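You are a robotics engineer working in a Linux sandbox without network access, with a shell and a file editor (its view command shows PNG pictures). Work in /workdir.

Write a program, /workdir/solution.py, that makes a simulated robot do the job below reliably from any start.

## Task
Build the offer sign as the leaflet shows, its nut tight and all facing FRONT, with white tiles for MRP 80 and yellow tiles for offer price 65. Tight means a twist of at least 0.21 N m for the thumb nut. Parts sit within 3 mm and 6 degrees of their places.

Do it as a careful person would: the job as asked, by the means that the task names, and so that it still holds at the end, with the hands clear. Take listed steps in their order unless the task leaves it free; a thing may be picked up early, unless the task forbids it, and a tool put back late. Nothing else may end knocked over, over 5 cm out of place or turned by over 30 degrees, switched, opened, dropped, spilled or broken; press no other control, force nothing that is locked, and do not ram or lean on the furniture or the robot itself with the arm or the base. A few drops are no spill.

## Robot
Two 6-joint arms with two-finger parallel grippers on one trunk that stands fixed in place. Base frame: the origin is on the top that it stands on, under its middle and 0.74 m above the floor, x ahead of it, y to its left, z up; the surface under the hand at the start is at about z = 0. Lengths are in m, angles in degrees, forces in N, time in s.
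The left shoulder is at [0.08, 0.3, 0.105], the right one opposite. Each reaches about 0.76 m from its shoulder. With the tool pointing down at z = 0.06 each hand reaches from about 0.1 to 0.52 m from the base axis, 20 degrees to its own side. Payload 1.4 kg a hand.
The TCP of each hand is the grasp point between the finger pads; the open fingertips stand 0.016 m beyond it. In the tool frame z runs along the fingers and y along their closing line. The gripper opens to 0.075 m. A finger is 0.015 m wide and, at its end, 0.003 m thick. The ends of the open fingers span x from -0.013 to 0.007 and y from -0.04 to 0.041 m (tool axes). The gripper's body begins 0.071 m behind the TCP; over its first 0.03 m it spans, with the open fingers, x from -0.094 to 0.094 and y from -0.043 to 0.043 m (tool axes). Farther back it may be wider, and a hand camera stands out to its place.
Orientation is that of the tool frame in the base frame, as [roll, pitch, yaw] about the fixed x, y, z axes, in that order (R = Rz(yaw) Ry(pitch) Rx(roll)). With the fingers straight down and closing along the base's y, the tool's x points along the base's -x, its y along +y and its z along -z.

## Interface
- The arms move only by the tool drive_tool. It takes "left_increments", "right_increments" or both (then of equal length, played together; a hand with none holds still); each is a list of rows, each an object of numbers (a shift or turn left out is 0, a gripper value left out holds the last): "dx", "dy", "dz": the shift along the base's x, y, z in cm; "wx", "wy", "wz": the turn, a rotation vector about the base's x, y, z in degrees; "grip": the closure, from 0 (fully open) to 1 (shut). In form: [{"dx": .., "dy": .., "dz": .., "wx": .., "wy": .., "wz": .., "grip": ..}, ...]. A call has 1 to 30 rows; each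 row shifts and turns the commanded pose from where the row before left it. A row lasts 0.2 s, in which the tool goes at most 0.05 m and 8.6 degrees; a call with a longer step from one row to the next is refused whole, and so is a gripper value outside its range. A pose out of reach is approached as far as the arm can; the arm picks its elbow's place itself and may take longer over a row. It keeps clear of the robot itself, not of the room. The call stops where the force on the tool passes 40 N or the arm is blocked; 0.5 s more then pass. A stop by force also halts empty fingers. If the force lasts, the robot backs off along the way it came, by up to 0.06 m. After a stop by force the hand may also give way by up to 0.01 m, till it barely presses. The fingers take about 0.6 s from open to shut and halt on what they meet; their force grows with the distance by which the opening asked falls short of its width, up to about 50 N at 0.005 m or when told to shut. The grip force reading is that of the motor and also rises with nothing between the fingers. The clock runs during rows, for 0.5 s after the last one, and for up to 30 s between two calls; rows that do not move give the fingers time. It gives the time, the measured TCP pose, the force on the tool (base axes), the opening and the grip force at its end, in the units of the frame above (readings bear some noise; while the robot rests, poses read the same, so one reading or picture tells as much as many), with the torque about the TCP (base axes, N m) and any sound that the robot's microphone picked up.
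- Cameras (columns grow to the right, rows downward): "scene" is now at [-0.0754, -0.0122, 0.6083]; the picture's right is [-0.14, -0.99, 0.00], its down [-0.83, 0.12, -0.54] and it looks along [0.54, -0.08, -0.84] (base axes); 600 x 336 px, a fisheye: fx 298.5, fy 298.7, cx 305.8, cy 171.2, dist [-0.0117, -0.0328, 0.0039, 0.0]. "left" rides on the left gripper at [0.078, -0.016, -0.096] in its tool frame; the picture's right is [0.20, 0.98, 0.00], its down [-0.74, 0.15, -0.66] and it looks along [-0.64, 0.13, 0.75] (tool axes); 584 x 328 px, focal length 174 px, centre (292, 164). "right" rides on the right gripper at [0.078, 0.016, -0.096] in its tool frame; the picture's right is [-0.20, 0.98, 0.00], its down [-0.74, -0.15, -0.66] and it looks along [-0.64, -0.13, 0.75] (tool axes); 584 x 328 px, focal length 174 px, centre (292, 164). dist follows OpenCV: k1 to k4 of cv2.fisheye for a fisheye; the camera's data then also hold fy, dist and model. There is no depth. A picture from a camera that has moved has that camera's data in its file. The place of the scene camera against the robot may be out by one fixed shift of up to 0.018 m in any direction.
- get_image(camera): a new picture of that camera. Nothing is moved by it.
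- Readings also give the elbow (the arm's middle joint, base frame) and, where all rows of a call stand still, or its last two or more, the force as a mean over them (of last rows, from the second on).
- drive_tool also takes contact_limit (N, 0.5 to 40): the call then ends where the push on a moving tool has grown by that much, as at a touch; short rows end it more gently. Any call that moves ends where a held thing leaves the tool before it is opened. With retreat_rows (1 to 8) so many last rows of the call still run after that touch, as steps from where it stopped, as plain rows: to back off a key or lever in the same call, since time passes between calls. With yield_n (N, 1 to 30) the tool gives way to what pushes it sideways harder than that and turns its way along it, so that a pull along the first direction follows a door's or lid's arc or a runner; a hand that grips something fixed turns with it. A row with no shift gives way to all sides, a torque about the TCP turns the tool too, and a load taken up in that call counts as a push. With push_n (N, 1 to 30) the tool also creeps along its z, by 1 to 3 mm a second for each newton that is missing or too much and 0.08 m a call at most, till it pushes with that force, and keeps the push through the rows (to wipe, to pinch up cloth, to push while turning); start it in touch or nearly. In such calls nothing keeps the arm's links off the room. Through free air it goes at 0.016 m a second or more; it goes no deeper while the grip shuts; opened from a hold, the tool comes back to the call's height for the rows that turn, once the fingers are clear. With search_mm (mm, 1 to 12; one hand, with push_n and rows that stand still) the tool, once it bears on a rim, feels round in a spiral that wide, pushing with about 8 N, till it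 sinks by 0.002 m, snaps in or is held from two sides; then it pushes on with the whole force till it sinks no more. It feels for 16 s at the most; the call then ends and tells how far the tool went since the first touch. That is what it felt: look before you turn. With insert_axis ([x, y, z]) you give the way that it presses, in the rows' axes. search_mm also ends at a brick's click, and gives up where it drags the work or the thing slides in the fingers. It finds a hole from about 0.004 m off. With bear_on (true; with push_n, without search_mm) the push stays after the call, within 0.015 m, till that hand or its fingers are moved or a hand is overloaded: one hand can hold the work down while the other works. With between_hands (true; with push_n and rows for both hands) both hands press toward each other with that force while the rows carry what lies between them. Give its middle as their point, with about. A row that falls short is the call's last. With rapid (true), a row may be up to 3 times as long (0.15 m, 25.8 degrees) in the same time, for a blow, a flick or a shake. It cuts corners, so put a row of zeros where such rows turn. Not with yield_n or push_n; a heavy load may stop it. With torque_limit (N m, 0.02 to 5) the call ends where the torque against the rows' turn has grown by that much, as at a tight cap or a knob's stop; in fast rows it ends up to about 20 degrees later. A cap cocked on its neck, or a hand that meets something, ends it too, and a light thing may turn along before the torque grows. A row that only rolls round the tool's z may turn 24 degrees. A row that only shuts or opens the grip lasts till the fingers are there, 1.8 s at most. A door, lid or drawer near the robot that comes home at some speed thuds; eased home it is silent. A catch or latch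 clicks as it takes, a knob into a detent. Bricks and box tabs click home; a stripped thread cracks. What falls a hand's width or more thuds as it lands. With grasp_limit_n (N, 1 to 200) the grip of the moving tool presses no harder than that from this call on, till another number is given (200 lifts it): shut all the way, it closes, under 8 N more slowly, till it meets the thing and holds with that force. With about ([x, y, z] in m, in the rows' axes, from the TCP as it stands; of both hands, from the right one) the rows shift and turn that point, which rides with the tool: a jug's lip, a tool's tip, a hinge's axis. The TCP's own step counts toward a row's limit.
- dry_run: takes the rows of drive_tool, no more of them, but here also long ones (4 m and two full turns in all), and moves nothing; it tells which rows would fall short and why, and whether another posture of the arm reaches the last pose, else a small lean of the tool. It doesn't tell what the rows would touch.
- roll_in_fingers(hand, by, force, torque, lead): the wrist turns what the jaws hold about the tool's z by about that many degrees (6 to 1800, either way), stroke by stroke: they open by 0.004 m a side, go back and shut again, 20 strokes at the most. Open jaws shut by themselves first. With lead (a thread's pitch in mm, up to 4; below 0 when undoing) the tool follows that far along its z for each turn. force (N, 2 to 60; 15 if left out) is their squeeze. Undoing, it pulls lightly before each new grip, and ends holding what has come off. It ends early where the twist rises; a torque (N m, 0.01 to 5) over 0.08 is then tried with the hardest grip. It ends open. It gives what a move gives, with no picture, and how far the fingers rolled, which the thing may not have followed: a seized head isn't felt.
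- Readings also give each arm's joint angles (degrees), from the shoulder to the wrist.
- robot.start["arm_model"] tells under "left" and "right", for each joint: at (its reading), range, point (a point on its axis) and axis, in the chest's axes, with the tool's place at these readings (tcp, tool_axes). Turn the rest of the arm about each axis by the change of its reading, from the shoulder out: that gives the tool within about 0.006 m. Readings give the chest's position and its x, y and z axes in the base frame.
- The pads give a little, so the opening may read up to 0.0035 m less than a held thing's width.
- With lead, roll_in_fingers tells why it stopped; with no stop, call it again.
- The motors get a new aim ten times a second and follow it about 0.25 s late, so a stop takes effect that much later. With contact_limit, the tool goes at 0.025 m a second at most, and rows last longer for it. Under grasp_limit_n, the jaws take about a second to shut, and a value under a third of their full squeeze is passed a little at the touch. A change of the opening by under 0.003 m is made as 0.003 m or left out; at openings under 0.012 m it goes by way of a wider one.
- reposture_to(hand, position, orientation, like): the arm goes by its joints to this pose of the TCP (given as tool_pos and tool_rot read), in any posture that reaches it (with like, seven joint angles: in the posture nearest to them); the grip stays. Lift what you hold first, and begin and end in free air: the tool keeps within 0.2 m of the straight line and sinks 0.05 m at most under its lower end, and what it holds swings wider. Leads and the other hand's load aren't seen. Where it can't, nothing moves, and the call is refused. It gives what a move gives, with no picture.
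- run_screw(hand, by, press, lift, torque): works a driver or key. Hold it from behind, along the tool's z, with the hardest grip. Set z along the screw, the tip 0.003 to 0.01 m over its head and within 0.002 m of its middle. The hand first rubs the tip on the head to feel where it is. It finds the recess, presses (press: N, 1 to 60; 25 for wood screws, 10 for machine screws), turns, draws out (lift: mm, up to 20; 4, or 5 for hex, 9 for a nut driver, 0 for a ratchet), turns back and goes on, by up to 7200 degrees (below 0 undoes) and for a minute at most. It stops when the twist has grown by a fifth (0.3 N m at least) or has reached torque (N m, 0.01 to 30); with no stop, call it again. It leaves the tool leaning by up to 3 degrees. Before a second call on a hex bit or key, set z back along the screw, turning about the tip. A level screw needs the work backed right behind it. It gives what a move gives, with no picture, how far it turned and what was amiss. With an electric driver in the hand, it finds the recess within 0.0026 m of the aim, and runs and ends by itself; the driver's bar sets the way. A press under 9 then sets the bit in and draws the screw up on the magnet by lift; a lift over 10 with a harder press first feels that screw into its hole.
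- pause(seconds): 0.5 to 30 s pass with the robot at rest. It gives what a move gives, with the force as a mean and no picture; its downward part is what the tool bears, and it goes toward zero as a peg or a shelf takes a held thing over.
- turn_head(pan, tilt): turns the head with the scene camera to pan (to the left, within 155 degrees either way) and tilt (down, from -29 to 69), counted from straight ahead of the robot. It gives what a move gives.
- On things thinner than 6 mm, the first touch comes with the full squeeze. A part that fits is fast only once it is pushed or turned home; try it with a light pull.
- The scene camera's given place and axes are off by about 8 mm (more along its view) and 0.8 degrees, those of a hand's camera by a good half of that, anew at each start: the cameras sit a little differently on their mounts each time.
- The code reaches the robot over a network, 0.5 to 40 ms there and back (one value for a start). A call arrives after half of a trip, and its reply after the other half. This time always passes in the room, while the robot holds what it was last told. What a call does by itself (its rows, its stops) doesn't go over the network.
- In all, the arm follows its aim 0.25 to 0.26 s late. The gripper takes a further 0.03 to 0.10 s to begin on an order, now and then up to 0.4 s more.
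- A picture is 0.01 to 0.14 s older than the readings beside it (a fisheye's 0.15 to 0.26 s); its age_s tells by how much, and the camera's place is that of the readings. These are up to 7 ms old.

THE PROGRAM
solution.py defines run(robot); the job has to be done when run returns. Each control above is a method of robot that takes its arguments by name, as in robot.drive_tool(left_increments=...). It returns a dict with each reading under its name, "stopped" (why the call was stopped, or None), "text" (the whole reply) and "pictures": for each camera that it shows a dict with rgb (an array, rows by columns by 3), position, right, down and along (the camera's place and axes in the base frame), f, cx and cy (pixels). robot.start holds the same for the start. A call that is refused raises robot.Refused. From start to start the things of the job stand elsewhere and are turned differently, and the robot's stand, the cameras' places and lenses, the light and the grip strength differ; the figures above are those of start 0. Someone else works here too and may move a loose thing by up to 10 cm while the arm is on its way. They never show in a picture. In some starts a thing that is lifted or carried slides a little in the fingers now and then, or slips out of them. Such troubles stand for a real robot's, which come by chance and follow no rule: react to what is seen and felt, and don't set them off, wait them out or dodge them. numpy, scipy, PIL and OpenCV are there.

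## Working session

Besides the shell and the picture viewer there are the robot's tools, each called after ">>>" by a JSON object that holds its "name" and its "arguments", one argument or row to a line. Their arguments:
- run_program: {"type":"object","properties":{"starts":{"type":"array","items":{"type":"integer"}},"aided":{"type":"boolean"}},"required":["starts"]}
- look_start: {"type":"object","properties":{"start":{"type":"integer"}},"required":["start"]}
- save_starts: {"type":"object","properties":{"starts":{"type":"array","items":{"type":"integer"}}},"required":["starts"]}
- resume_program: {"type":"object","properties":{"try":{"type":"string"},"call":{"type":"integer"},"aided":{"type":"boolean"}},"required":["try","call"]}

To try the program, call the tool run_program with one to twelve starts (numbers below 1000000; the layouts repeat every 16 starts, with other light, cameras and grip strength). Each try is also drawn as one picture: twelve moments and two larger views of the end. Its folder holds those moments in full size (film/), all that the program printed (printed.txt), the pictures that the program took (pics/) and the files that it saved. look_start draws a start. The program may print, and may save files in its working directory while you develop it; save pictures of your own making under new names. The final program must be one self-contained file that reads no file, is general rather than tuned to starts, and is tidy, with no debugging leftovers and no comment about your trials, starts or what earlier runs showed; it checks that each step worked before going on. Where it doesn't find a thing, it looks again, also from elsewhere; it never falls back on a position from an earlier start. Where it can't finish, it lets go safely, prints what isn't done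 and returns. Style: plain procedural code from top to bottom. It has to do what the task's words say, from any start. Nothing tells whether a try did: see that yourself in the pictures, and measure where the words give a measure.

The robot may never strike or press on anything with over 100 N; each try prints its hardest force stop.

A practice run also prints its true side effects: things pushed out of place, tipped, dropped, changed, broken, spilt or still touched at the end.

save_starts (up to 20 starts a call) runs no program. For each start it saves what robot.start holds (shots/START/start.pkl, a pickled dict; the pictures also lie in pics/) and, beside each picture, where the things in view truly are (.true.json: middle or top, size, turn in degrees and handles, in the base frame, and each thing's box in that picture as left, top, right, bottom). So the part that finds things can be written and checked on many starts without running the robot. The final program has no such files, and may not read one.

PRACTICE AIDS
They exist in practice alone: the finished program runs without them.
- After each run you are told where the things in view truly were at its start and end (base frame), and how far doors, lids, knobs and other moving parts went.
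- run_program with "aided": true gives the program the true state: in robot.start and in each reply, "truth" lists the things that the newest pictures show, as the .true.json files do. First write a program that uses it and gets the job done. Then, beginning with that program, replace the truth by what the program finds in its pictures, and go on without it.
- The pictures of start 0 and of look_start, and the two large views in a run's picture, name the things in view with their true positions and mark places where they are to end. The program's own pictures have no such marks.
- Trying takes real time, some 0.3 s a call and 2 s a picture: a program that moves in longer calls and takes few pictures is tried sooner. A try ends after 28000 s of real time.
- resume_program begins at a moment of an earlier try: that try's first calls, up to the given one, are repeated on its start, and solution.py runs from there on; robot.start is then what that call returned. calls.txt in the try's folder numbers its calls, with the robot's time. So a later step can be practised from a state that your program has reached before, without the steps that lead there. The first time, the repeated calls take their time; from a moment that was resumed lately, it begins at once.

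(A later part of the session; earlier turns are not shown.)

```bash
cd /workdir && cat src/g_fit.py src/h_find.py src/i_move.py
```

```text
from f_filter import *
# ---------------------------------------------------------------- fitting the parts to a picture

PIXEL_NOISE = 0.9
FIT_SLACK = spread_of(0.12, 0.12, 0.12, 0.06, 0.06, 0.06)  # what a close picture can't tell, however many edges it has


def prepare(s, camera, picture):
    """A picture with its lens data and material maps."""
    rgb = picture["rgb"].astype(np.float32)
    pic = SimpleNamespace(camera=camera + " camera", rgb=rgb, size=np.array(rgb.shape[1::-1]), slopes={},
                          focal=np.array([picture["f"], picture.get("fy", picture["f"])]),
                          centre=np.array([picture["cx"], picture["cy"]]) - 0.5,
                          dist=np.r_[picture["dist"][::-1], 1] if picture.get("model") == "fisheye" else None)
    colour = table_colour(pic, pose_of(s, pic.camera))
    if colour is not None:
        s.table[camera] = colour
    pic.table = s.table.get(camera, np.full(3, np.percentile(rgb, 70))).astype(np.float32)
    pic.maps = material_maps(cv2.GaussianBlur(rgb, (0, 0), 0.6) / pic.table)
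    return pic


def unhidden(pic, bodies, name, eye, points):
    """Which points, given in the camera's frame, lie in the picture with nothing before them."""
    keep = in_frame(pic, points)
    for other, pose, solids in bodies:
        if other != pic.camera and keep.any():
            local = inverse(pose) @ eye
            grow = -0.4 * MM if other == name else 0.8 * MM
            keep[keep] = ~hides(solids, local[:3, 3], apply(local, points[keep]), grow)
    return keep


def visible_rows(pic, bodies, name, part, eye, view):
    """The edges of a part that show when it has the pose `view` in the camera's frame."""
    rows = facing_edges(part, inverse(view)[:3, 3])
    bodies = [body for body in bodies if body[0] != name] + [(name, eye @ view, part.solids)]
    rows = rows[unhidden(pic, bodies, name, eye, apply(view, rows[:, :3]))]
    sight = rows[:, :3] - inverse(view)[:3, 3]
    return rows[np.linalg.norm(np.cross(sight, rows[:, 3:6]), axis=1) > 0.3 * np.linalg.norm(sight, axis=1)]


def edge_image(pic, rows, view):
    """Pixels and normals of the edge samples, and how the pixels move with a twist of the part."""
    pixel = project(pic, apply(view, rows[:, :3]))
    moves = np.stack([project(pic, apply(view, rows[:, :3] + 1e-6 * axis)) - pixel for axis in np.eye(3)], -1) / 1e-6
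    tangent = np.einsum("nij,nj->ni", moves, rows[:, 3:6])
    normal = tangent[:, ::-1] * [-1, 1] / np.linalg.norm(tangent, axis=1, keepdims=True)
    motion = np.concatenate([moves, np.cross(rows[:, None, :3], moves)], -1)
    left, right = rows[:, 6].astype(int), rows[:, 7].astype(int)
    return SimpleNamespace(pixel=pixel, normal=normal, motion=motion, slope=np.einsum("ni,nij->nj", normal, motion),
                           left=left, right=right, border=(left < HOLE) & (left != right) & (right != HOLE))


def material_slopes(pic, blur):
    if blur not in pic.slopes:
        maps = cv2.GaussianBlur(pic.maps[..., :HOLE], (0, 0), blur)
        pic.slopes[blur] = np.stack(np.gradient(maps, axis=(1, 0)), -1) * blur * 2.5
    return pic.slopes[blur]


def rough_twist(pic, edges, cov):
    """Random search, within the covariance, for the twist that lays the outline on its material's border."""
    values, vectors = np.linalg.eigh(cov)
    root, use = vectors * np.sqrt(np.maximum(values, 0)), edges.border
    motion, random = edges.motion[use] @ root, np.random.default_rng(0)
    best, scale, reach = np.zeros(6), 1.0, np.sqrt((motion ** 2).sum() / use.sum())
    while reach * scale > 1:
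        tries = best + scale * np.vstack([np.zeros(6), random.normal(size=(1500, 6))])
        pixels = np.rint(edges.pixel[use] + np.einsum("nij,kj->kni", motion, tries)).astype(int)
        columns, rows = np.moveaxis(np.clip(pixels, 0, pic.size - 1), -1, 0)
        slopes = material_slopes(pic, int(np.clip(0.6 * reach * scale + 0.5, 1, 4)))[rows, columns, edges.left[use]]
        score = -np.minimum((slopes * edges.normal[use]).sum(-1), 0.2).mean(1)
        best, scale = tries[np.argmax(score - 0.008 * (tries ** 2).sum(1))], 0.4 * scale
    return root @ best


def fit_part(pic, bodies, name, part, eye, view, cov):
    """Fits a part's edges, starting from its expected pose in the camera's frame; None if too little shows."""
    rows = visible_rows(pic, bodies, name, part, eye, view)
    edges = edge_image(pic, rows, view)
    if edges.border.sum() < 10:
        return None
    slack = np.diag(FIT_SLACK ** 2) * max(1, np.linalg.norm(view[:3, 3]) / 0.15) ** 3
    prior = np.linalg.inv(cov + slack)
    twist, widest = rough_twist(pic, edges, cov), 3.0
    for step in range(6):
        fitted = view @ from_twist(twist)
        if step in (0, 3):
            rows = visible_rows(pic, bodies, name, part, eye, fitted)
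            if len(rows) < 10:
                return None
        edges = edge_image(pic, rows, fitted)
        spread = np.clip(np.sqrt(np.einsum("ni,ij,nj->n", edges.slope, cov, edges.slope)), 0.9, max(widest, 0.9))
        offset, trust = find_edges(pic, edges, spread)
        change = np.zeros(6)
        for _ in range(3):
            weights = trust / (1 + ((offset - edges.slope @ change) / (0.6 * spread)) ** 2) ** 2 / PIXEL_NOISE ** 2
            weight = edges.slope.T @ (edges.slope * weights[:, None])
            pull = edges.slope.T @ (weights * offset)
            change = np.linalg.solve(weight + prior, pull - prior @ twist)
        twist, widest = twist + change, 0.7 * widest
    found = (trust > 0.2) & (np.abs(offset - edges.slope @ change) < 1)
    measured = np.linalg.solve(weight + 1e-3 * prior, pull + 1e-3 * prior @ change)
    return SimpleNamespace(
        view=fitted @ from_twist(change), measured=fitted @ from_twist(measured), edges=edges, found=found,
        weight=weight @ np.linalg.inv(np.eye(6) + slack @ weight),
        share=found[edges.border].sum() / max(edges.border.sum(), 10), surprise=twist @ prior @ twist,
        lengthwise=np.average(found, weights=edges.slope[:, 0] ** 2 + 1e-9))


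def fits_well(fit):
    return fit is not None and fit.share > 0.45 and fit.surprise < 45


def fit_into_estimate(s, pic, name, label, part, offset=np.eye(4)):
    """Fits a part that rides on `name` and, if it fits, takes it into the estimate."""
    view, slope = relative(s, name, pic.camera)
    slope = adjoint(inverse(offset)) @ slope
    fit = fit_part(pic, all_bodies(s), label, part, pose_of(s, pic.camera), view @ offset, slope @ s.cov @ slope.T)
    if fits_well(fit):
        weight = fit.weight
        if name in HANDS:
            weight = weight @ np.linalg.inv(np.eye(6) + np.diag(spread_of(0.4, 0.25, 0.6, 0.3, 0.3, 0.3) ** 2) @ weight)
        observe(s, name, pic.camera, fit.measured, weight, offset)
    return fit


def fit_fingers(s, pic, hand):
    """The open fingers in the hand's own picture tell how the camera sits on it."""
    for side, finger in FINGERS.items():
        fit_into_estimate(s, pic, hand, f"{hand} finger {side}", finger, finger_offset(s, hand, side))


def fit_picture(s, pic, names=PARTS):
    """Takes all parts that show into the estimate; gives the fit of each, None where it doesn't show."""
    fits = {}
    for again in (False, True):
        for name in names:
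            if name in s.things and not (again and (fits[name] is None or fits_well(fits[name]))):
                fits[name] = fit_into_estimate(s, pic, name, name, s.things[name].model)
    return fits
from g_fit import *
# ---------------------------------------------------------------- finding things on the table

CELL = 0.003
GRID = np.stack(np.meshgrid(np.arange(-0.06, 0.69, CELL), np.arange(-0.63, 0.63, CELL), indexing="ij"), -1)
TOPS = {"foot": FOOT_TOP, "rail": 0.026, "rack": RACK_TOP, "stand": STAND_TOP, "nut": 0.012, "column": COLUMN_HEIGHT}
ROUND = ("nut", "column")
ON_TABLE = spread_of(6, 6, 0.1, 0.05, 0.05, 3)
IN_HOLDER = {"rack": spread_of(0.4, 0.4, 0.2, 1, 0.3, 0.7), "stand": spread_of(0.7, 0.7, 0.2, 2.5, 0.1, 0.3)}
LEAST_LIKENESS = {"nut": 0.72}


def pattern(name, x, y):
    """Where each material speaks for the part, or against it, in a view from above."""
    def within(width, depth, at_x=0.0, at_y=0.0):
        return 1.0 * ((np.abs(x - at_x) < width / 2) & (np.abs(y - at_y) < depth / 2))

    def between(inner, outer):
        return 1.0 * ((np.hypot(x, y) >= inner) & (np.hypot(x, y) < outer))

    if name == "foot":
        label = within(0.09, 0.02, 0, -0.038)
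        return {DARK: 2 * within(0.158, 0.108) - within(0.19, 0.14) - label, YELLOW: 3 * label}
    if name == "rail":
        return {RED: 1.5 * within(0.276, 0.03) - 0.5 * within(0.31, 0.05)}
    if name == "rack":
        return {WOOD: 1.6 * within(0.165, 0.115) - 0.6 * within(0.19, 0.14)}
    if name == "stand":
        return {WOOD: 1.5 * within(0.3, 0.04) - 0.5 * within(0.33, 0.06)}
    if name == "nut":
        return {DARK: between(0, 0.015) - 0.5 * between(0.02, 0.028)}
    return {PALE: between(0.006, 0.012) - 0.3 * between(0.016, 0.023), DARK: 6 * between(0, 0.0035) - between(0.007, 0.012)}


def top_view(pic, eye, bodies, height):
    """The material maps on a level plane, and where that plane shows."""
    points = apply(inverse(eye), np.concatenate([GRID, np.full(GRID.shape[:2] + (1,), height)], -1))
    pixels = project(pic, points)
    coarse = points[::2, ::2]
    shows = unhidden(pic, bodies, None, eye, coarse.reshape(-1, 3)).reshape(coarse.shape[:2])
    maps = np.concatenate([sample(pic.maps[..., :4], pixels), sample(pic.maps[..., 4:], pixels)], -1)
    return maps, np.kron(shows, np.ones((2, 2), bool))[:GRID.shape[0], :GRID.shape[1]]


def candidates(pic, eye, bodies, name, allowed):
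    """The poses on the table at which the picture looks most like the part."""
    maps, shows = top_view(pic, eye, bodies, TOPS[name])
    half = 10 if name in ROUND else 56
    spots = np.stack(np.meshgrid(*[np.arange(-half, half + 1) * CELL] * 2, [0], indexing="ij"), -1)[:, :, 0]
    yaws = [0] if name in ROUND else np.arange(0, 360 if name == "foot" else 180, 5) * DEG
    scores = np.zeros((len(yaws),) + GRID.shape[:2], np.float32)
    for score, yaw in zip(scores, yaws):
        local = apply(turn(2, -yaw), spots)
        for material, weights in pattern(name, local[..., 0], local[..., 1]).items():
            score += cv2.filter2D(maps[..., material] * shows, -1, weights, borderType=cv2.BORDER_CONSTANT)
    best, poses = scores.max(0) * allowed, []
    while len(poses) < (8 if name in ROUND else 3) and best.max() > 3:
        at = np.unravel_index(best.argmax(), best.shape)
        poses.append(shift(*GRID[at], 0) @ turn(2, yaws[scores[:, at[0], at[1]].argmax()]))
        best[np.linalg.norm(GRID - GRID[at], axis=-1) < 0.025] = 0
    return poses


def depth_in(solids, points):
    """How deep each point lies inside the solids; negative outside, by no more than its distance."""
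    return np.max([-(points @ body.planes[:, :3].T + body.planes[:, 3]).max(-1) for body in solids], 0)


def find(s, pic, name, near=None):
    """The best fit of a part that stands on the table, anywhere or near a pose; None if the picture shows none."""
    eye, part = pose_of(s, pic.camera), AS_FOUND[name]
    bodies = [body for body in all_bodies(s) if body[0] not in riders_of(s, name) + [name]]
    allowed = (np.abs(GRID - [0.33, 0]) < [0.29, 0.5]).all(-1)
    if near is not None:
        allowed &= np.linalg.norm(GRID - near[:2, 3], axis=-1) < 0.14
    spread, best, best_score = ON_TABLE * np.r_[np.ones(5), name not in ROUND], None, LEAST_LIKENESS.get(name, 0.5)
    rise = eye[2, :3] @ slope_of(s, pic.camera)[:3]
    height_spread = np.sqrt(rise @ s.cov @ rise)
    for pose in candidates(pic, eye, bodies, name, allowed):
        middle = pose[:3, 3] + 0.008 * Z
        if any(depth_in(solids, apply(inverse(place), middle)) > -0.008 for _, place, solids in bodies):
            continue
        for flip in (0, np.pi) if name == "rack" else (0,):
            view = inverse(eye) @ pose @ turn(2, flip)
            along_sight = np.r_[inverse(view)[:3, 3] / eye[2, 3] * height_spread, 0, 0, 0]
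            fit = fit_part(pic, bodies, name, part, eye, view, np.diag(spread ** 2) + np.outer(along_sight, along_sight))
            if fits_well(fit) and likeness(pic, name, fit) > best_score:
                best, best_score = fit, likeness(pic, name, fit)
    return best


def enter_found(s, pic, name, fit):
    pose = on_table(pose_of(s, pic.camera) @ fit.view)
    enter(s, name, "table", pose, spread_of(60, 60, 0.1, 0.05, 0.05, 20 * (name not in ROUND)))
    rough = np.linalg.inv(np.eye(6) + np.diag(spread_of(2, 2, 4, 2, 2, 1) ** 2) @ fit.weight)
    observe(s, name, pic.camera, fit.measured, fit.weight @ rough)
    if name == "rail":
        s.rail_checked = False
    if name == "stand" and pose[1, 1] < 0:
        turn_round(s, name)
    for rider, kind, place in RIDERS.get(name, ()):
        enter(s, rider, name, shift(*place), IN_HOLDER[name], kind)


def likeness(pic, name, fit):
    """How well a fit shows that the part is there; the column must also show its dark bore."""
    if name != "column":
        return fit.share * min(1, fit.found.sum() / 25)
    spokes = apply(turn(2, np.arange(12) * np.pi / 6), 0.009 * X)
    pixels = project(pic, apply(fit.view, np.vstack([np.zeros(3), spokes]) + COLUMN_HEIGHT * Z))
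    light = sample(pic.rgb, pixels[None])[0].sum(1) / pic.table.sum()
    return fit.share * ramp(np.sort(light[1:])[1] - light[0], 0.1, 0.3)


def map_clutter(s, pic):
    """Distance field of all that stands about and is no part of the job: pale cards lean back, the rest is cartons."""
    eye = pose_of(s, pic.camera)
    colours = cv2.GaussianBlur(pic.rgb, (0, 0), 1) / pic.table
    light = colours.mean(-1) + 1e-3
    blue, green = (colours[..., 2] - colours[..., 0]) / light, np.abs(colours[..., 1] / light - 1)
    tinted = (np.abs(blue) > 0.16) | (green > 0.07) | (light < 0.4)
    cards = (blue > 0.06) & (blue < 0.3) & (green < 0.04) & (light > 0.65)
    cards = ndimage.grey_closing(ndimage.binary_opening(cards, np.ones((4, 4))).astype(np.float32), 25)
    points = apply(inverse(eye), np.concatenate([GRID[::2, ::2], 0 * GRID[::2, ::2, :1]], -1))
    pixels = project(pic, points)
    shows = unhidden(pic, all_bodies(s), None, eye, points.reshape(-1, 3)).reshape(points.shape[:2])
    taken = sample(np.maximum(ndimage.grey_closing(tinted.astype(np.float32), 3), cards), pixels) > 0.5
    shows = ndimage.grey_erosion(shows, 5)
    taken = ndimage.grey_opening(taken & shows, 3)
    leaning = np.minimum(2.8 * 2 * CELL * (ndimage.distance_transform_edt(taken) + 0.5), 0.28)
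    heights = taken * np.where(ndimage.binary_dilation(sample(cards, pixels) > 0.5, iterations=2), leaning, 0.09)
    s.heights = np.where(shows, heights, s.heights)
    s.clutter = 2 * CELL * (ndimage.distance_transform_edt(s.heights[..., None] <= np.arange(60) * 2 * CELL) - 0.5)
from h_find import *
# ---------------------------------------------------------------- driving the arms
# The joints stick till the command leads them by STICTION, so each command is given that lead.

ROW_SHIFT, ROW_TURN = 0.04, 7.5 * DEG


def take_reading(s, reading):
    s.reading = reading
    for hand, arm in s.arms.items():
        q = backward(hand, read_pose(reading, hand))
        if np.abs(q - arm.q).max() > 0.08 * DEG:
            allow_for_move(s, hand, np.abs(q - arm.q).max())
            arm.slack = np.clip(arm.slack + (q - arm.q) / (0.2 * DEG), -1, 1)
        arm.q, arm.width = q, reading[hand + "_width"]


def rows_through(hand, aims, pace=1.0):
    """Rows for drive_tool that lead through the joint angles, each within a row's limits."""
    rows = []
    for a, b in zip(aims, aims[1:]):
        poses = forward(hand, np.linspace(a, b, 9))
        far = np.linalg.norm(np.diff(poses[:, :3, 3], axis=0), axis=1).max() / ROW_SHIFT
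        turned = Rotation.from_matrix(poses[1:, :3, :3] @ inverse(poses[:-1, :3, :3])).magnitude().max() / ROW_TURN
        poses = forward(hand, np.linspace(a, b, int(8 * max(far, turned, np.abs(b - a).max() / 8 / ROW_TURN) / pace) + 2))
        shifts = 100 * np.diff(poses[:, :3, 3], axis=0)
        turns = Rotation.from_matrix(poses[1:, :3, :3] @ inverse(poses[:-1, :3, :3])).as_rotvec(degrees=True)
        rows += [dict(zip(("dx", "dy", "dz", "wx", "wy", "wz"), row)) for row in np.c_[shifts, turns].tolist()]
    return rows


def drive(s, hand, aims, pace=1.0, rest=1, opening=None, **options):
    """Commands the joint angles one after the other."""
    arm, load = s.arms[hand], held_by(s, hand)
    aims = [arm.aim] + [np.clip(aim, JOINT_LOW - 0.3 * DEG, JOINT_HIGH + 0.3 * DEG) for aim in aims]
    rows = rows_through(hand, aims, pace) + [{} for _ in range(rest)]
    if opening is not None:
        rows[0]["grip"] = float(1 - opening / OPEN)
    for first in range(0, len(rows), 30):
        take_reading(s, s.robot.drive_tool(**{hand + "_increments": rows[first:first + 30]}, **options))
        trouble = s.reading["stopped"] or ("out of reach" in s.reading["text"] and "out of reach")
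        if load and arm.width < 0.003:
            forget(s, load)
            trouble = f"the {load} slipped out"
        if trouble:
            arm.aim = arm.q.copy()
            raise Setback(f"the {hand} arm stopped: {trouble}")
    arm.aim = aims[-1]


def set_opening(s, hand, opening, **options):
    take_reading(s, s.robot.drive_tool(**{hand + "_increments": [{"grip": float(1 - opening / OPEN)}]}, **options))


def relax(s, hand):
    """Takes the command back to where the arm is, so that it no longer presses on anything."""
    arm = s.arms[hand]
    drive(s, hand, [arm.q + arm.sticks.mean(0)], pace=0.3)


def with_lead(arm, path):
    """Commands that bring the sticking joints along the path."""
    if np.isnan(path).any():
        raise Setback("a pose is out of reach")
    aims, at, lead = [], arm.q, arm.aim - arm.q
    for q in path:
        moves = np.abs(q - at) > 0.1 * DEG
        lead = np.where(moves, np.where(q > at, arm.sticks[1], arm.sticks[0]), lead)
        at = np.where(moves, q, at)
        aims.append(at + lead)
    return aims


JOINT_SETS = np.array(list(np.ndindex(*[2] * 6)), bool)[1:]


def settle(s, hand, goal, point, tolerance, tries=10):
    """Brings a frame that rides on the tool to the goal, within a tolerance for each of its six freedoms.

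    No joint can be set finer than about a tenth of a degree, so each try moves as few of them as it can.
    """
    arm, extra = s.arms[hand], np.zeros(6)
    for attempt in range(tries + 1):
        error = to_twist(inverse(pose_of(s, hand) @ point) @ goal) / tolerance
        if np.abs(error).max() < 1 or attempt == tries:
            return np.abs(error).max()
        slope = adjoint(inverse(point)) @ joint_twists(hand, arm.q) / tolerance[:, None]
        options = []
        for joints in JOINT_SETS:
            part, step = slope[:, joints], np.zeros(6)
            step[joints] = np.linalg.solve(part.T @ part + np.eye(joints.sum()) / (4 * DEG) ** 2, part.T @ error)
            step = np.clip(arm.q + step, JOINT_LOW, JOINT_HIGH + 0.3 * DEG) - arm.q
            scatter = (slope ** 2) @ (joints * (0.12 * DEG) ** 2)
            options.append((((error - slope @ step) ** 2 + scatter).sum() + 0.02 * joints.sum(), step))
        step = min(options, key=lambda option: option[0])[1]
        before, way = arm.q, (step > 0).astype(int)
        lead = np.where(step != 0, arm.sticks[way, range(6)] + extra * (extra * step > 0), arm.sticks.mean(0))
        drive(s, hand, [arm.q + step + lead], rest=2)
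        moved = (arm.q - before) * np.sign(step) > 0.13 * DEG
        surprise = moved * np.clip(arm.aim - arm.q - arm.sticks[way, range(6)], -0.6 * DEG, 0.6 * DEG)
        arm.sticks += surprise * np.where(np.arange(2)[:, None] == way, 0.55, 0.15)
        extra = np.where(moved, 0, extra * (extra * step > 0) + 0.12 * DEG * np.sign(step))


def follow(s, hand, path, **options):
    drive(s, hand, with_lead(s.arms[hand], path), **options)


def follow_freely(s, hand, path, **options):
    """A move through free air; where the joints come to rest also corrects the record of the command."""
    arm = s.arms[hand]
    last = path[-1] - ([arm.q] + list(path))[-2]
    follow(s, hand, path, rest=2, **options)
    arm.aim = arm.aim - 0.5 * (np.abs(last) > DEG) * (path[-1] - arm.q)
```

```bash
cd /workdir && cat src/j_plan.py src/k_seek.py
```

```text
from i_move import *
# ---------------------------------------------------------------- room to move

AMPLE = 0.04  # a clearance beyond this counts for nothing more
ARM_BERTH = 0.025  # extra room that one arm leaves the other
PARKED = {hand: np.array([30 * SIDE[hand], -10, 80, 65, 0, 0]) * DEG for hand in HANDS}


def skin(solids, spacing):
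    """Points spread over the surfaces of the solids."""
    points = []
    for body in solids:
        for a, b, c in body.corners[ConvexHull(body.corners).simplices]:
            count = int(3 * max(np.linalg.norm(b - a), np.linalg.norm(c - a), np.linalg.norm(c - b)) / spacing) + 1
            u, v = np.tril_indices(count + 1)
            points.append(a + np.outer(count - u, b - a) / count + np.outer(v, c - a) / count)
    corners = [body.corners for body in solids]
    points, kept = np.vstack(corners + points), []
    while len(points):
        kept.append(points[0])
        points = points[np.linalg.norm(points - points[0], axis=1) > 0.75 * spacing]
    return np.array(kept)


FINGER_SKIN = np.vstack([FINGER_TIP, skin(FINGERS[1].solids, 0.012)])
HAND_SKINS = {hand: skin([BODY] + CAMERA_SOLIDS[hand], 0.016) for hand in HANDS}
LINK_SKINS = [skin(solids, spacing) for solids, spacing in zip(LINK_SOLIDS, (0.05, 0.045, 0.028, 0.03))]
PART_SKINS = {kind: skin(part.solids, 0.014) for kind, part in MODELS.items()}


def clearance(s, bodies, points, floor=0.01):
    """Distance of each point from the bodies, the clutter and the table top, which counts as lying `floor` lower."""
    flat = points.reshape(-1, 3)
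    room = np.minimum(flat[:, 2] + floor, AMPLE)
    if s.clutter is not None:
        cells = (flat - np.r_[GRID[0, 0], 0]) / (2 * CELL)
        room = np.minimum(room, ndimage.map_coordinates(s.clutter, cells.T, order=1, mode="nearest"))
    x, y, z = np.ascontiguousarray(flat.T)
    for name, pose, solids in bodies:
        corners, berth = apply(pose, np.vstack([body.corners for body in solids])), ARM_BERTH * name.startswith(HANDS)
        low, high = corners.min(0) - AMPLE - berth, corners.max(0) + AMPLE + berth
        near = np.flatnonzero((z < high[2]) & (z > low[2]) & (y < high[1]) & (y > low[1]) & (x < high[0]) & (x > low[0]))
        if len(near):
            room[near] = np.minimum(room[near], -depth_in(solids, apply(inverse(pose), flat[near])) - berth)
    return room.reshape(points.shape[:-1])


def obstacles(s, hands, without=()):
    """All bodies but these hands' own, what they hold, and the parts named."""
    skipped = list(without) + [name for hand in hands for name in riders_of(s, hand)]
    return [body for body in all_bodies(s) if not body[0].startswith(tuple(hands)) and body[0] not in skipped]


def arm_room(s, hand, q, width, bodies, load=None):
    """Least clearance of the arm at each row of motor angles; the fingertips and a load may go close by things."""
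    arm = s.arms[hand]
    poses = base_error(hand, arm.errors) @ np.array(links(hand, np.nan_to_num(q + joint_errors(hand, arm, q))))
    finger = FINGER_SKIN + [0, width / 2, 0]
    points = np.vstack([finger, finger * [1, -1, 1], HAND_SKINS[hand]])
    grip = apply(poses[4], points)
    room = (clearance(s, bodies, grip) + 0.008 * ramp(points[:, 2], -0.015, 0.005)).min(-1)
    limbs = np.concatenate([apply(pose, link) for pose, link in zip(poses, LINK_SKINS)], -2)
    room = np.minimum(room, clearance(s, [body for body in bodies if body[0] not in ("base", "unknown")], limbs).min(-1))
    if load is not None:
        load = apply(poses[4], load)
        room = np.minimum(room, clearance(s, bodies, load, 0).min(-1))
        grip = np.concatenate([grip, load], -2)
    own = -depth_in(LINK_SOLIDS[0], apply(inverse(poses[0]), grip)).max(-1) - 0.01
    return np.where(joint_room(q) < -0.2 * DEG, -1, np.minimum(room, own))


def load_of(s, hand):
    """Points on all that the hand carries, in the tool's frame, or None."""
    points = [apply(relative(s, name, hand)[0], PART_SKINS[s.things[name].kind]) for name in riders_of(s, hand)]
    return np.vstack(points) if points else None


def within_reach(s, hand, poses, pivot=np.zeros(3)):
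    """Motor angles for tool poses; where the wrist can't bend far enough, the tool leans about the pivot instead."""
    q = motor_angles(s, hand, poses)
    for _ in range(4):
        excess = np.nan_to_num(np.maximum(q[..., 3] - JOINT_HIGH[3] + 0.1 * DEG, 0))
        centre = shift(*np.moveaxis(apply(poses, pivot), -1, 0)) @ turn(2, np.nan_to_num(q[..., 0]))
        poses = centre @ turn(1, -0.7 * excess) @ inverse(centre) @ poses
        q = motor_angles(s, hand, poses)
    return q


def leg_is_clear(s, hand, a, b, ends, bodies, load):
    """Whether the straight way between two sets of angles is clear; near the trip's ends less room will do."""
    q = np.linspace(a, b, int(np.abs(b - a).max() / (2.5 * DEG)) + 2)
    needed = np.min([0.7 * room + 0.0006 * np.abs(q - end).max(1) / DEG for end, room in ends], 0)
    return all((arm_room(s, hand, q[k::3], s.arms[hand].width, bodies, load) > np.minimum(needed[k::3], 0.02)).all()
               for k in range(min(3, len(q))))


def route(s, hand, goal):
    """Motor angles that lead to the goal clear of everything, by way of up to two postures; None if there are none."""
    start, bodies, load = s.arms[hand].q, obstacles(s, [hand]), load_of(s, hand)
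    rooms = arm_room(s, hand, np.array([start, goal]), s.arms[hand].width, bodies, load)
    ends = list(zip((start, goal), np.minimum(rooms, rooms / 0.7) - 0.001))
    if rooms[1] < 0:
        return None
    if leg_is_clear(s, hand, start, goal, ends, bodies, load):
        return [goal]
    random, rise = s.random, np.array([0, -25, -25, 0, 0, 0]) * DEG
    mix, size = random.uniform(-0.1, 1.1, (400, 1)).clip(0, 1), random.uniform(0.1, 1.5, (400, 1))
    vias = start + mix * (goal - start) + size * (rise + random.normal(size=(400, 6)) * [8, 8, 12, 14, 8, 15] * DEG)
    vias = np.clip(vias, JOINT_LOW + 2 * DEG, JOINT_HIGH - 2 * DEG)
    vias = vias[arm_room(s, hand, vias, s.arms[hand].width, bodies, load) > 0.022]
    vias = vias[np.argsort(np.linalg.norm(vias - start, axis=1) + np.linalg.norm(vias - goal, axis=1))]
    outs, ins = [], []
    for via in vias[::max(1, len(vias) // 60)]:
        leaves, arrives = (leg_is_clear(s, hand, end, via, ends, bodies, load) for end in (start, goal))
        if leaves and arrives:
            return [via, goal]
        pairs = [(via, other) for other in ins[-4:]] * leaves + [(other, via) for other in outs[-4:]] * arrives
        for first, second in pairs:
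            if leg_is_clear(s, hand, first, second, ends, bodies, load):
                return [first, second, goal]
        outs, ins = outs + [via] * leaves, ins + [via] * arrives
    return None


def travel(s, hand, goal, **options):
    path = None if np.isnan(goal).any() else route(s, hand, goal)
    if path is None:
        raise Setback(f"the {hand} arm finds no clear way")
    follow_freely(s, hand, path, **options)


def line_to(s, hand, goal, pivot=np.zeros(3), **options):
    """Takes the tool along a straight line to the goal."""
    start = pose_of(s, hand)
    twist = to_twist(inverse(start) @ goal)
    count = int(max(np.linalg.norm(twist[:3]) / 0.008, np.linalg.norm(twist[3:]) / (4 * DEG))) + 1
    poses = np.array([start @ from_twist(twist * k / count) for k in range(1, count + 1)])
    follow(s, hand, within_reach(s, hand, poses, pivot), **options)


def park(s, *hands):
    for hand in hands:
        if np.abs(s.arms[hand].q - PARKED[hand]).max() > 4 * DEG:
            travel(s, hand, PARKED[hand])


def viewpoints(s, hand, spots, weigh, keep_clear=()):
    """Worth and motor angles of postures in which the hand's camera sees the spots; `weigh` rates the lines of sight."""
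    def angles(low, high):
        return s.random.uniform(low, high, 8000) * DEG

    arm, mount, middle = s.arms[hand], s.things[hand + " camera"].pose, spots.mean(0)
    azimuth = np.arctan2(*(middle - BASE[hand][:3, 3])[1::-1])
    eyes = (turn(2, azimuth + angles(-30, 30)) @ turn(1, angles(-75, 25)) @ turn(0, angles(-40, 40))
            @ turn(2, angles(-110, 110)) @ DOWN @ mount)
    sight = (eyes @ turn(0, angles(-5, 28)) @ turn(1, angles(-35, 35)))[:, :3, 2]
    distance = s.random.uniform(0.11, 0.4, len(eyes))
    eyes[:, :3, 3] = middle - distance[:, None] * sight
    q, seen = motor_angles(s, hand, eyes @ inverse(mount)), apply(inverse(eyes), spots)
    framed = (np.abs(seen[..., 0]) < 1.4 * seen[..., 2]) & (np.abs(seen[..., 1]) < 0.85 * seen[..., 2])
    worth = framed.mean(1) ** 2 * weigh(sight) * (joint_room(q) > 4 * DEG) * (np.abs(q[:, 4]) < 42 * DEG) / (distance + 0.08)
    worth /= 1 + 0.06 * np.nan_to_num(np.linalg.norm(q - arm.q, axis=1))
    ranked, bodies, clear = np.argsort(-worth)[:(worth > 0).sum()], obstacles(s, [hand]), []
    while len(ranked) and len(clear) < 40:
        batch, ranked = ranked[:150], ranked[150:]
        clear += list(batch[arm_room(s, hand, q[batch], arm.width, bodies + list(keep_clear)) > 0.03])
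    own = [(np.eye(4), [BODY])] + [(finger_offset(s, hand, side), FINGERS[side].solids) for side in FINGERS]
    for k in clear[:70]:
        shows = framed[k]
        for pose, solids in [body[1:] for body in bodies] + [(eyes[k] @ inverse(mount) @ a, b) for a, b in own]:
            shows = shows & ~hides(solids, apply(inverse(pose), eyes[k, :3, 3]), apply(inverse(pose), spots), -1 * MM)
        worth[k] *= (shows.sum() / framed[k].sum()) ** 2
    return [(worth[k], hand, q[k]) for k in clear[:70]]


def go_to_view(s, hands, spots, weigh, keep_clear=()):
    """Brings the camera of one of the hands to where it sees the spots best; gives that hand, or None."""
    views = [view for hand in hands for view in viewpoints(s, hand, spots, weigh, keep_clear)]
    for _, hand, goal in sorted(views, key=lambda view: -view[0])[:5]:
        path = route(s, hand, goal)
        if path is not None:
            follow_freely(s, hand, path)
            return hand
    return None
from j_plan import *
# ---------------------------------------------------------------- keeping track of the table

LOOSE = ("foot", "rail", "nut", "column")
OVERVIEWS = np.array([[-50, -10, 97, 83, 0, 0], [-20, -8, 93, 82, 15, 35]]) * DEG  # postures of the left arm


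def differs(a, b, distance, angle):
    return np.linalg.norm((a - b)[:3, 3]) > distance or abs(wrap(yaw_of(a) - yaw_of(b))) > angle


def catch_up(s, pic, name):
    """Seeks a loose part near its last place, and enters it anew if it has been moved; tells whether it has."""
    fit = find(s, pic, name, pose_of(s, name))
    if fit is None or likeness(pic, name, fit) < 0.6:
        return False
    move = inverse(pose_of(s, name)) @ pose_of(s, pic.camera) @ fit.view
    turned = {"foot": np.abs(yaw_of(move)), "rail": np.abs(wrap(2 * yaw_of(move))) / 2}.get(name, 0)
    if np.linalg.norm(move[:2, 3]) < 0.007 and turned < 3 * DEG:
        return False
    enter_found(s, pic, name, fit)
    note("moved", name, move)
    return True


def in_doubt(name, fit):
    return fit is not None and (fit.share < (0.5 if name in ROUND else 0.7) or name == "rail" and fit.lengthwise < 0.4)


def look(s, camera):
    """Takes a picture into the estimate; gives it, with the fits of the parts and the names of those that have moved."""
    pic = prepare(s, camera, s.robot.get_image(camera=camera)["pictures"][camera])
    if camera in HANDS and s.arms[camera].width > 0.03 and not held_by(s, camera):
        fit_fingers(s, pic, camera)
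    pic.fits = fit_picture(s, pic, [name for name in PARTS if camera in HANDS or name not in TILES + ["header"]])
    pic.doubtful = [name for name in LOOSE if parent_of(s, name) == "table" and in_doubt(name, pic.fits[name])]
    pic.moved = [name for name in pic.doubtful if camera == "scene" and catch_up(s, pic, name)]
    pic.fits.update(fit_picture(s, pic, pic.moved))
    note(s, pic)
    return pic


def find_missing(s, pic):
    for name in ("rack", "stand") + LOOSE:
        fit = None if name in s.things else find(s, pic, name)
        if fit is not None:
            enter_found(s, pic, name, fit)
            note("found", name, round(likeness(pic, name, fit), 2), s)


def check_table(s):
    """Looks over the whole table with both arms out of the way."""
    park(s, *HANDS)
    pic = look(s, "scene")
    find_missing(s, pic)
    map_clutter(s, pic)


def inspect(s, spots, weigh, keep_clear=()):
    """Looks at the spots with the hand that sees them best; gives the picture."""
    park(s, *HANDS)
    hand = go_to_view(s, HANDS, spots, weigh, keep_clear)
    if hand is None:
        raise Setback("no hand gets a view")
    return look(s, hand)


def locate(s, *names):
    """Makes sure that the parts' places are known; what the head doesn't see, the hands search for."""
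    check_table(s)
    patches = [np.array([x, y, 0]) for x in (0.13, 0.3, 0.45) for y in (0, -0.18, 0.18, -0.38, 0.38)]
    unknown = [("unknown", np.eye(4), [box(0.3, 1, 1.4, 0, 0.11)])]
    for name in names:
        near = s.last_seen.get(name, shift(0.2, 0, 0))[:3, 3]
        for patch in sorted(patches, key=lambda patch: np.linalg.norm(patch - near)):
            if name not in s.things:
                find_missing(s, inspect(s, patch + np.c_[rectangle(0, 0, 0.14, 0.14), np.zeros(4)], from_above, unknown))
        if name not in s.things:
            raise Setback(f"the {name} is nowhere to be seen")


def from_above(sight):
    return -sight[:, 2]


def rouse(s):
    """Lifts the arms out of the head's view and finds the parts from there."""
    for hand in HANDS:
        follow_freely(s, hand, [np.array([0, 5, 70, 65, 0, 0]) * DEG, PARKED[hand]])
    s.robot.turn_head(pan=0, tilt=60)
    picture = s.robot.get_image(camera="scene")["pictures"]["scene"]
    enter(s, "scene camera", "table", given_eye(picture), spread_of(10, 10, 14, 0.8, 0.8, 0.8))
    pic = prepare(s, "scene", picture)
    find_missing(s, pic)
    fit_picture(s, pic, ("rack", "stand") + LOOSE)
    map_clutter(s, pic)


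def survey(s):
    """Gets to know each arm's errors from a few looks of its own, and makes sure of all parts."""
    for hand in HANDS:
        park(s, OTHER[hand])
        for posture in OVERVIEWS:
            travel(s, hand, posture * np.array([SIDE[hand], 1, 1, 1, SIDE[hand], SIDE[hand]]))
            find_missing(s, look(s, hand))
    locate(s, "rack", "stand", *LOOSE)


# ---------------------------------------------------------------- reading the print

# The tiles' digits as 12 rows of 8 dots, a byte a row.
GLYPHS = {digit: np.unpackbits(np.frombuffer(bytes.fromhex(dots), np.uint8)) for digit, dots in (
    ("0", "3c7e666666666666667e7e3c"), ("3", "3c7e66660e1c0e06667e7e3c"), ("5", "7e7e60607e7e0606667e7e3c"),
    ("6", "3c7e6660607e7e66667e7e3c"), ("7", "7e7e0e0e0c1c183838383870"), ("8", "3c7e66667e3c7e66667e7e3c"))}


def face_points(x, y, z):
    return np.stack(np.meshgrid(x, y, z), -1).transpose(2, 0, 1, 3).reshape(-1, 3)


def colours_at(s, pic, name, points):
    """Colours of points on a part, and which of them show."""
    points = apply(relative(s, name, pic.camera)[0], points)
    return sample(pic.rgb, project(pic, points[None]))[0], unhidden(pic, all_bodies(s), name, pose_of(s, pic.camera), points)


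def read_tiles(s, wanted):
    """Reads the digits in the rack; gives the names of the tiles with the wanted colours and digits."""
    dots, tiles = face_points((np.arange(8) - 3.5) * 0.00275, -0.006, 0.0565 - np.arange(12) * 0.003), {}
    for _ in range(3):
        unread, inward = [name for name in TILES if name not in tiles.values()], pose_of(s, "rack")[:3, 1]
        spots = np.vstack([apply(pose_of(s, name), dots[[0, 7, -8, -1]]) for name in unread or TILES])
        pic = inspect(s, spots, lambda sight: np.maximum(sight @ inward, 0))
        for name in unread:
            colours, shows = colours_at(s, pic, name, dots)
            if shows.mean() > 0.75:
                match, digit = max((-np.corrcoef(colours[shows, 1], glyph[shows])[0, 1], digit) for digit, glyph in GLYPHS.items())
                note("read", name, digit, match)
                if match > 0.7:
                    tiles[s.things[name].kind, digit] = name
        if all(tile in tiles for tile in wanted):
            return [tiles[tile] for tile in wanted]
    raise Setback("the digits can't be read")


def check_rail_front(s):
    """Looks at a long side of the rail: only its front bears white lettering."""
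    across = pose_of(s, "rail")[:3, 1]
    spots = apply(pose_of(s, "rail"), face_points(np.linspace(-0.11, 0.11, 6), (-0.014, 0.014), 0.03))
    pic = inspect(s, spots, lambda sight: np.abs(sight @ across))
    side, pale = np.sign(inverse(relative(s, "rail", pic.camera)[0])[1, 3]), []
    for x in (np.r_[-0.086:-0.06:0.002, 0.036:0.11:0.002], np.r_[-0.125:-0.095:0.004, -0.05:0.025:0.004]):
        colours, shows = colours_at(s, pic, "rail", face_points(-side * x, side * 0.014, np.r_[0.011:0.024:0.002]))
        pale.append((colours[shows, 1] > 0.55 * colours[shows, 0]).mean() if shows.mean() > 0.3 else np.nan)
    lettering, plain = pale
    note("rail front", side, lettering, plain)
    if not (fits_well(pic.fits["rail"]) and plain < 0.08 and (lettering < 0.05 or lettering > 0.2)):
        raise Setback("the rail's lettering can't be made out")
    if (lettering > 0.2) != (side < 0):
        turn_round(s, "rail")
    s.rail_checked = True
```

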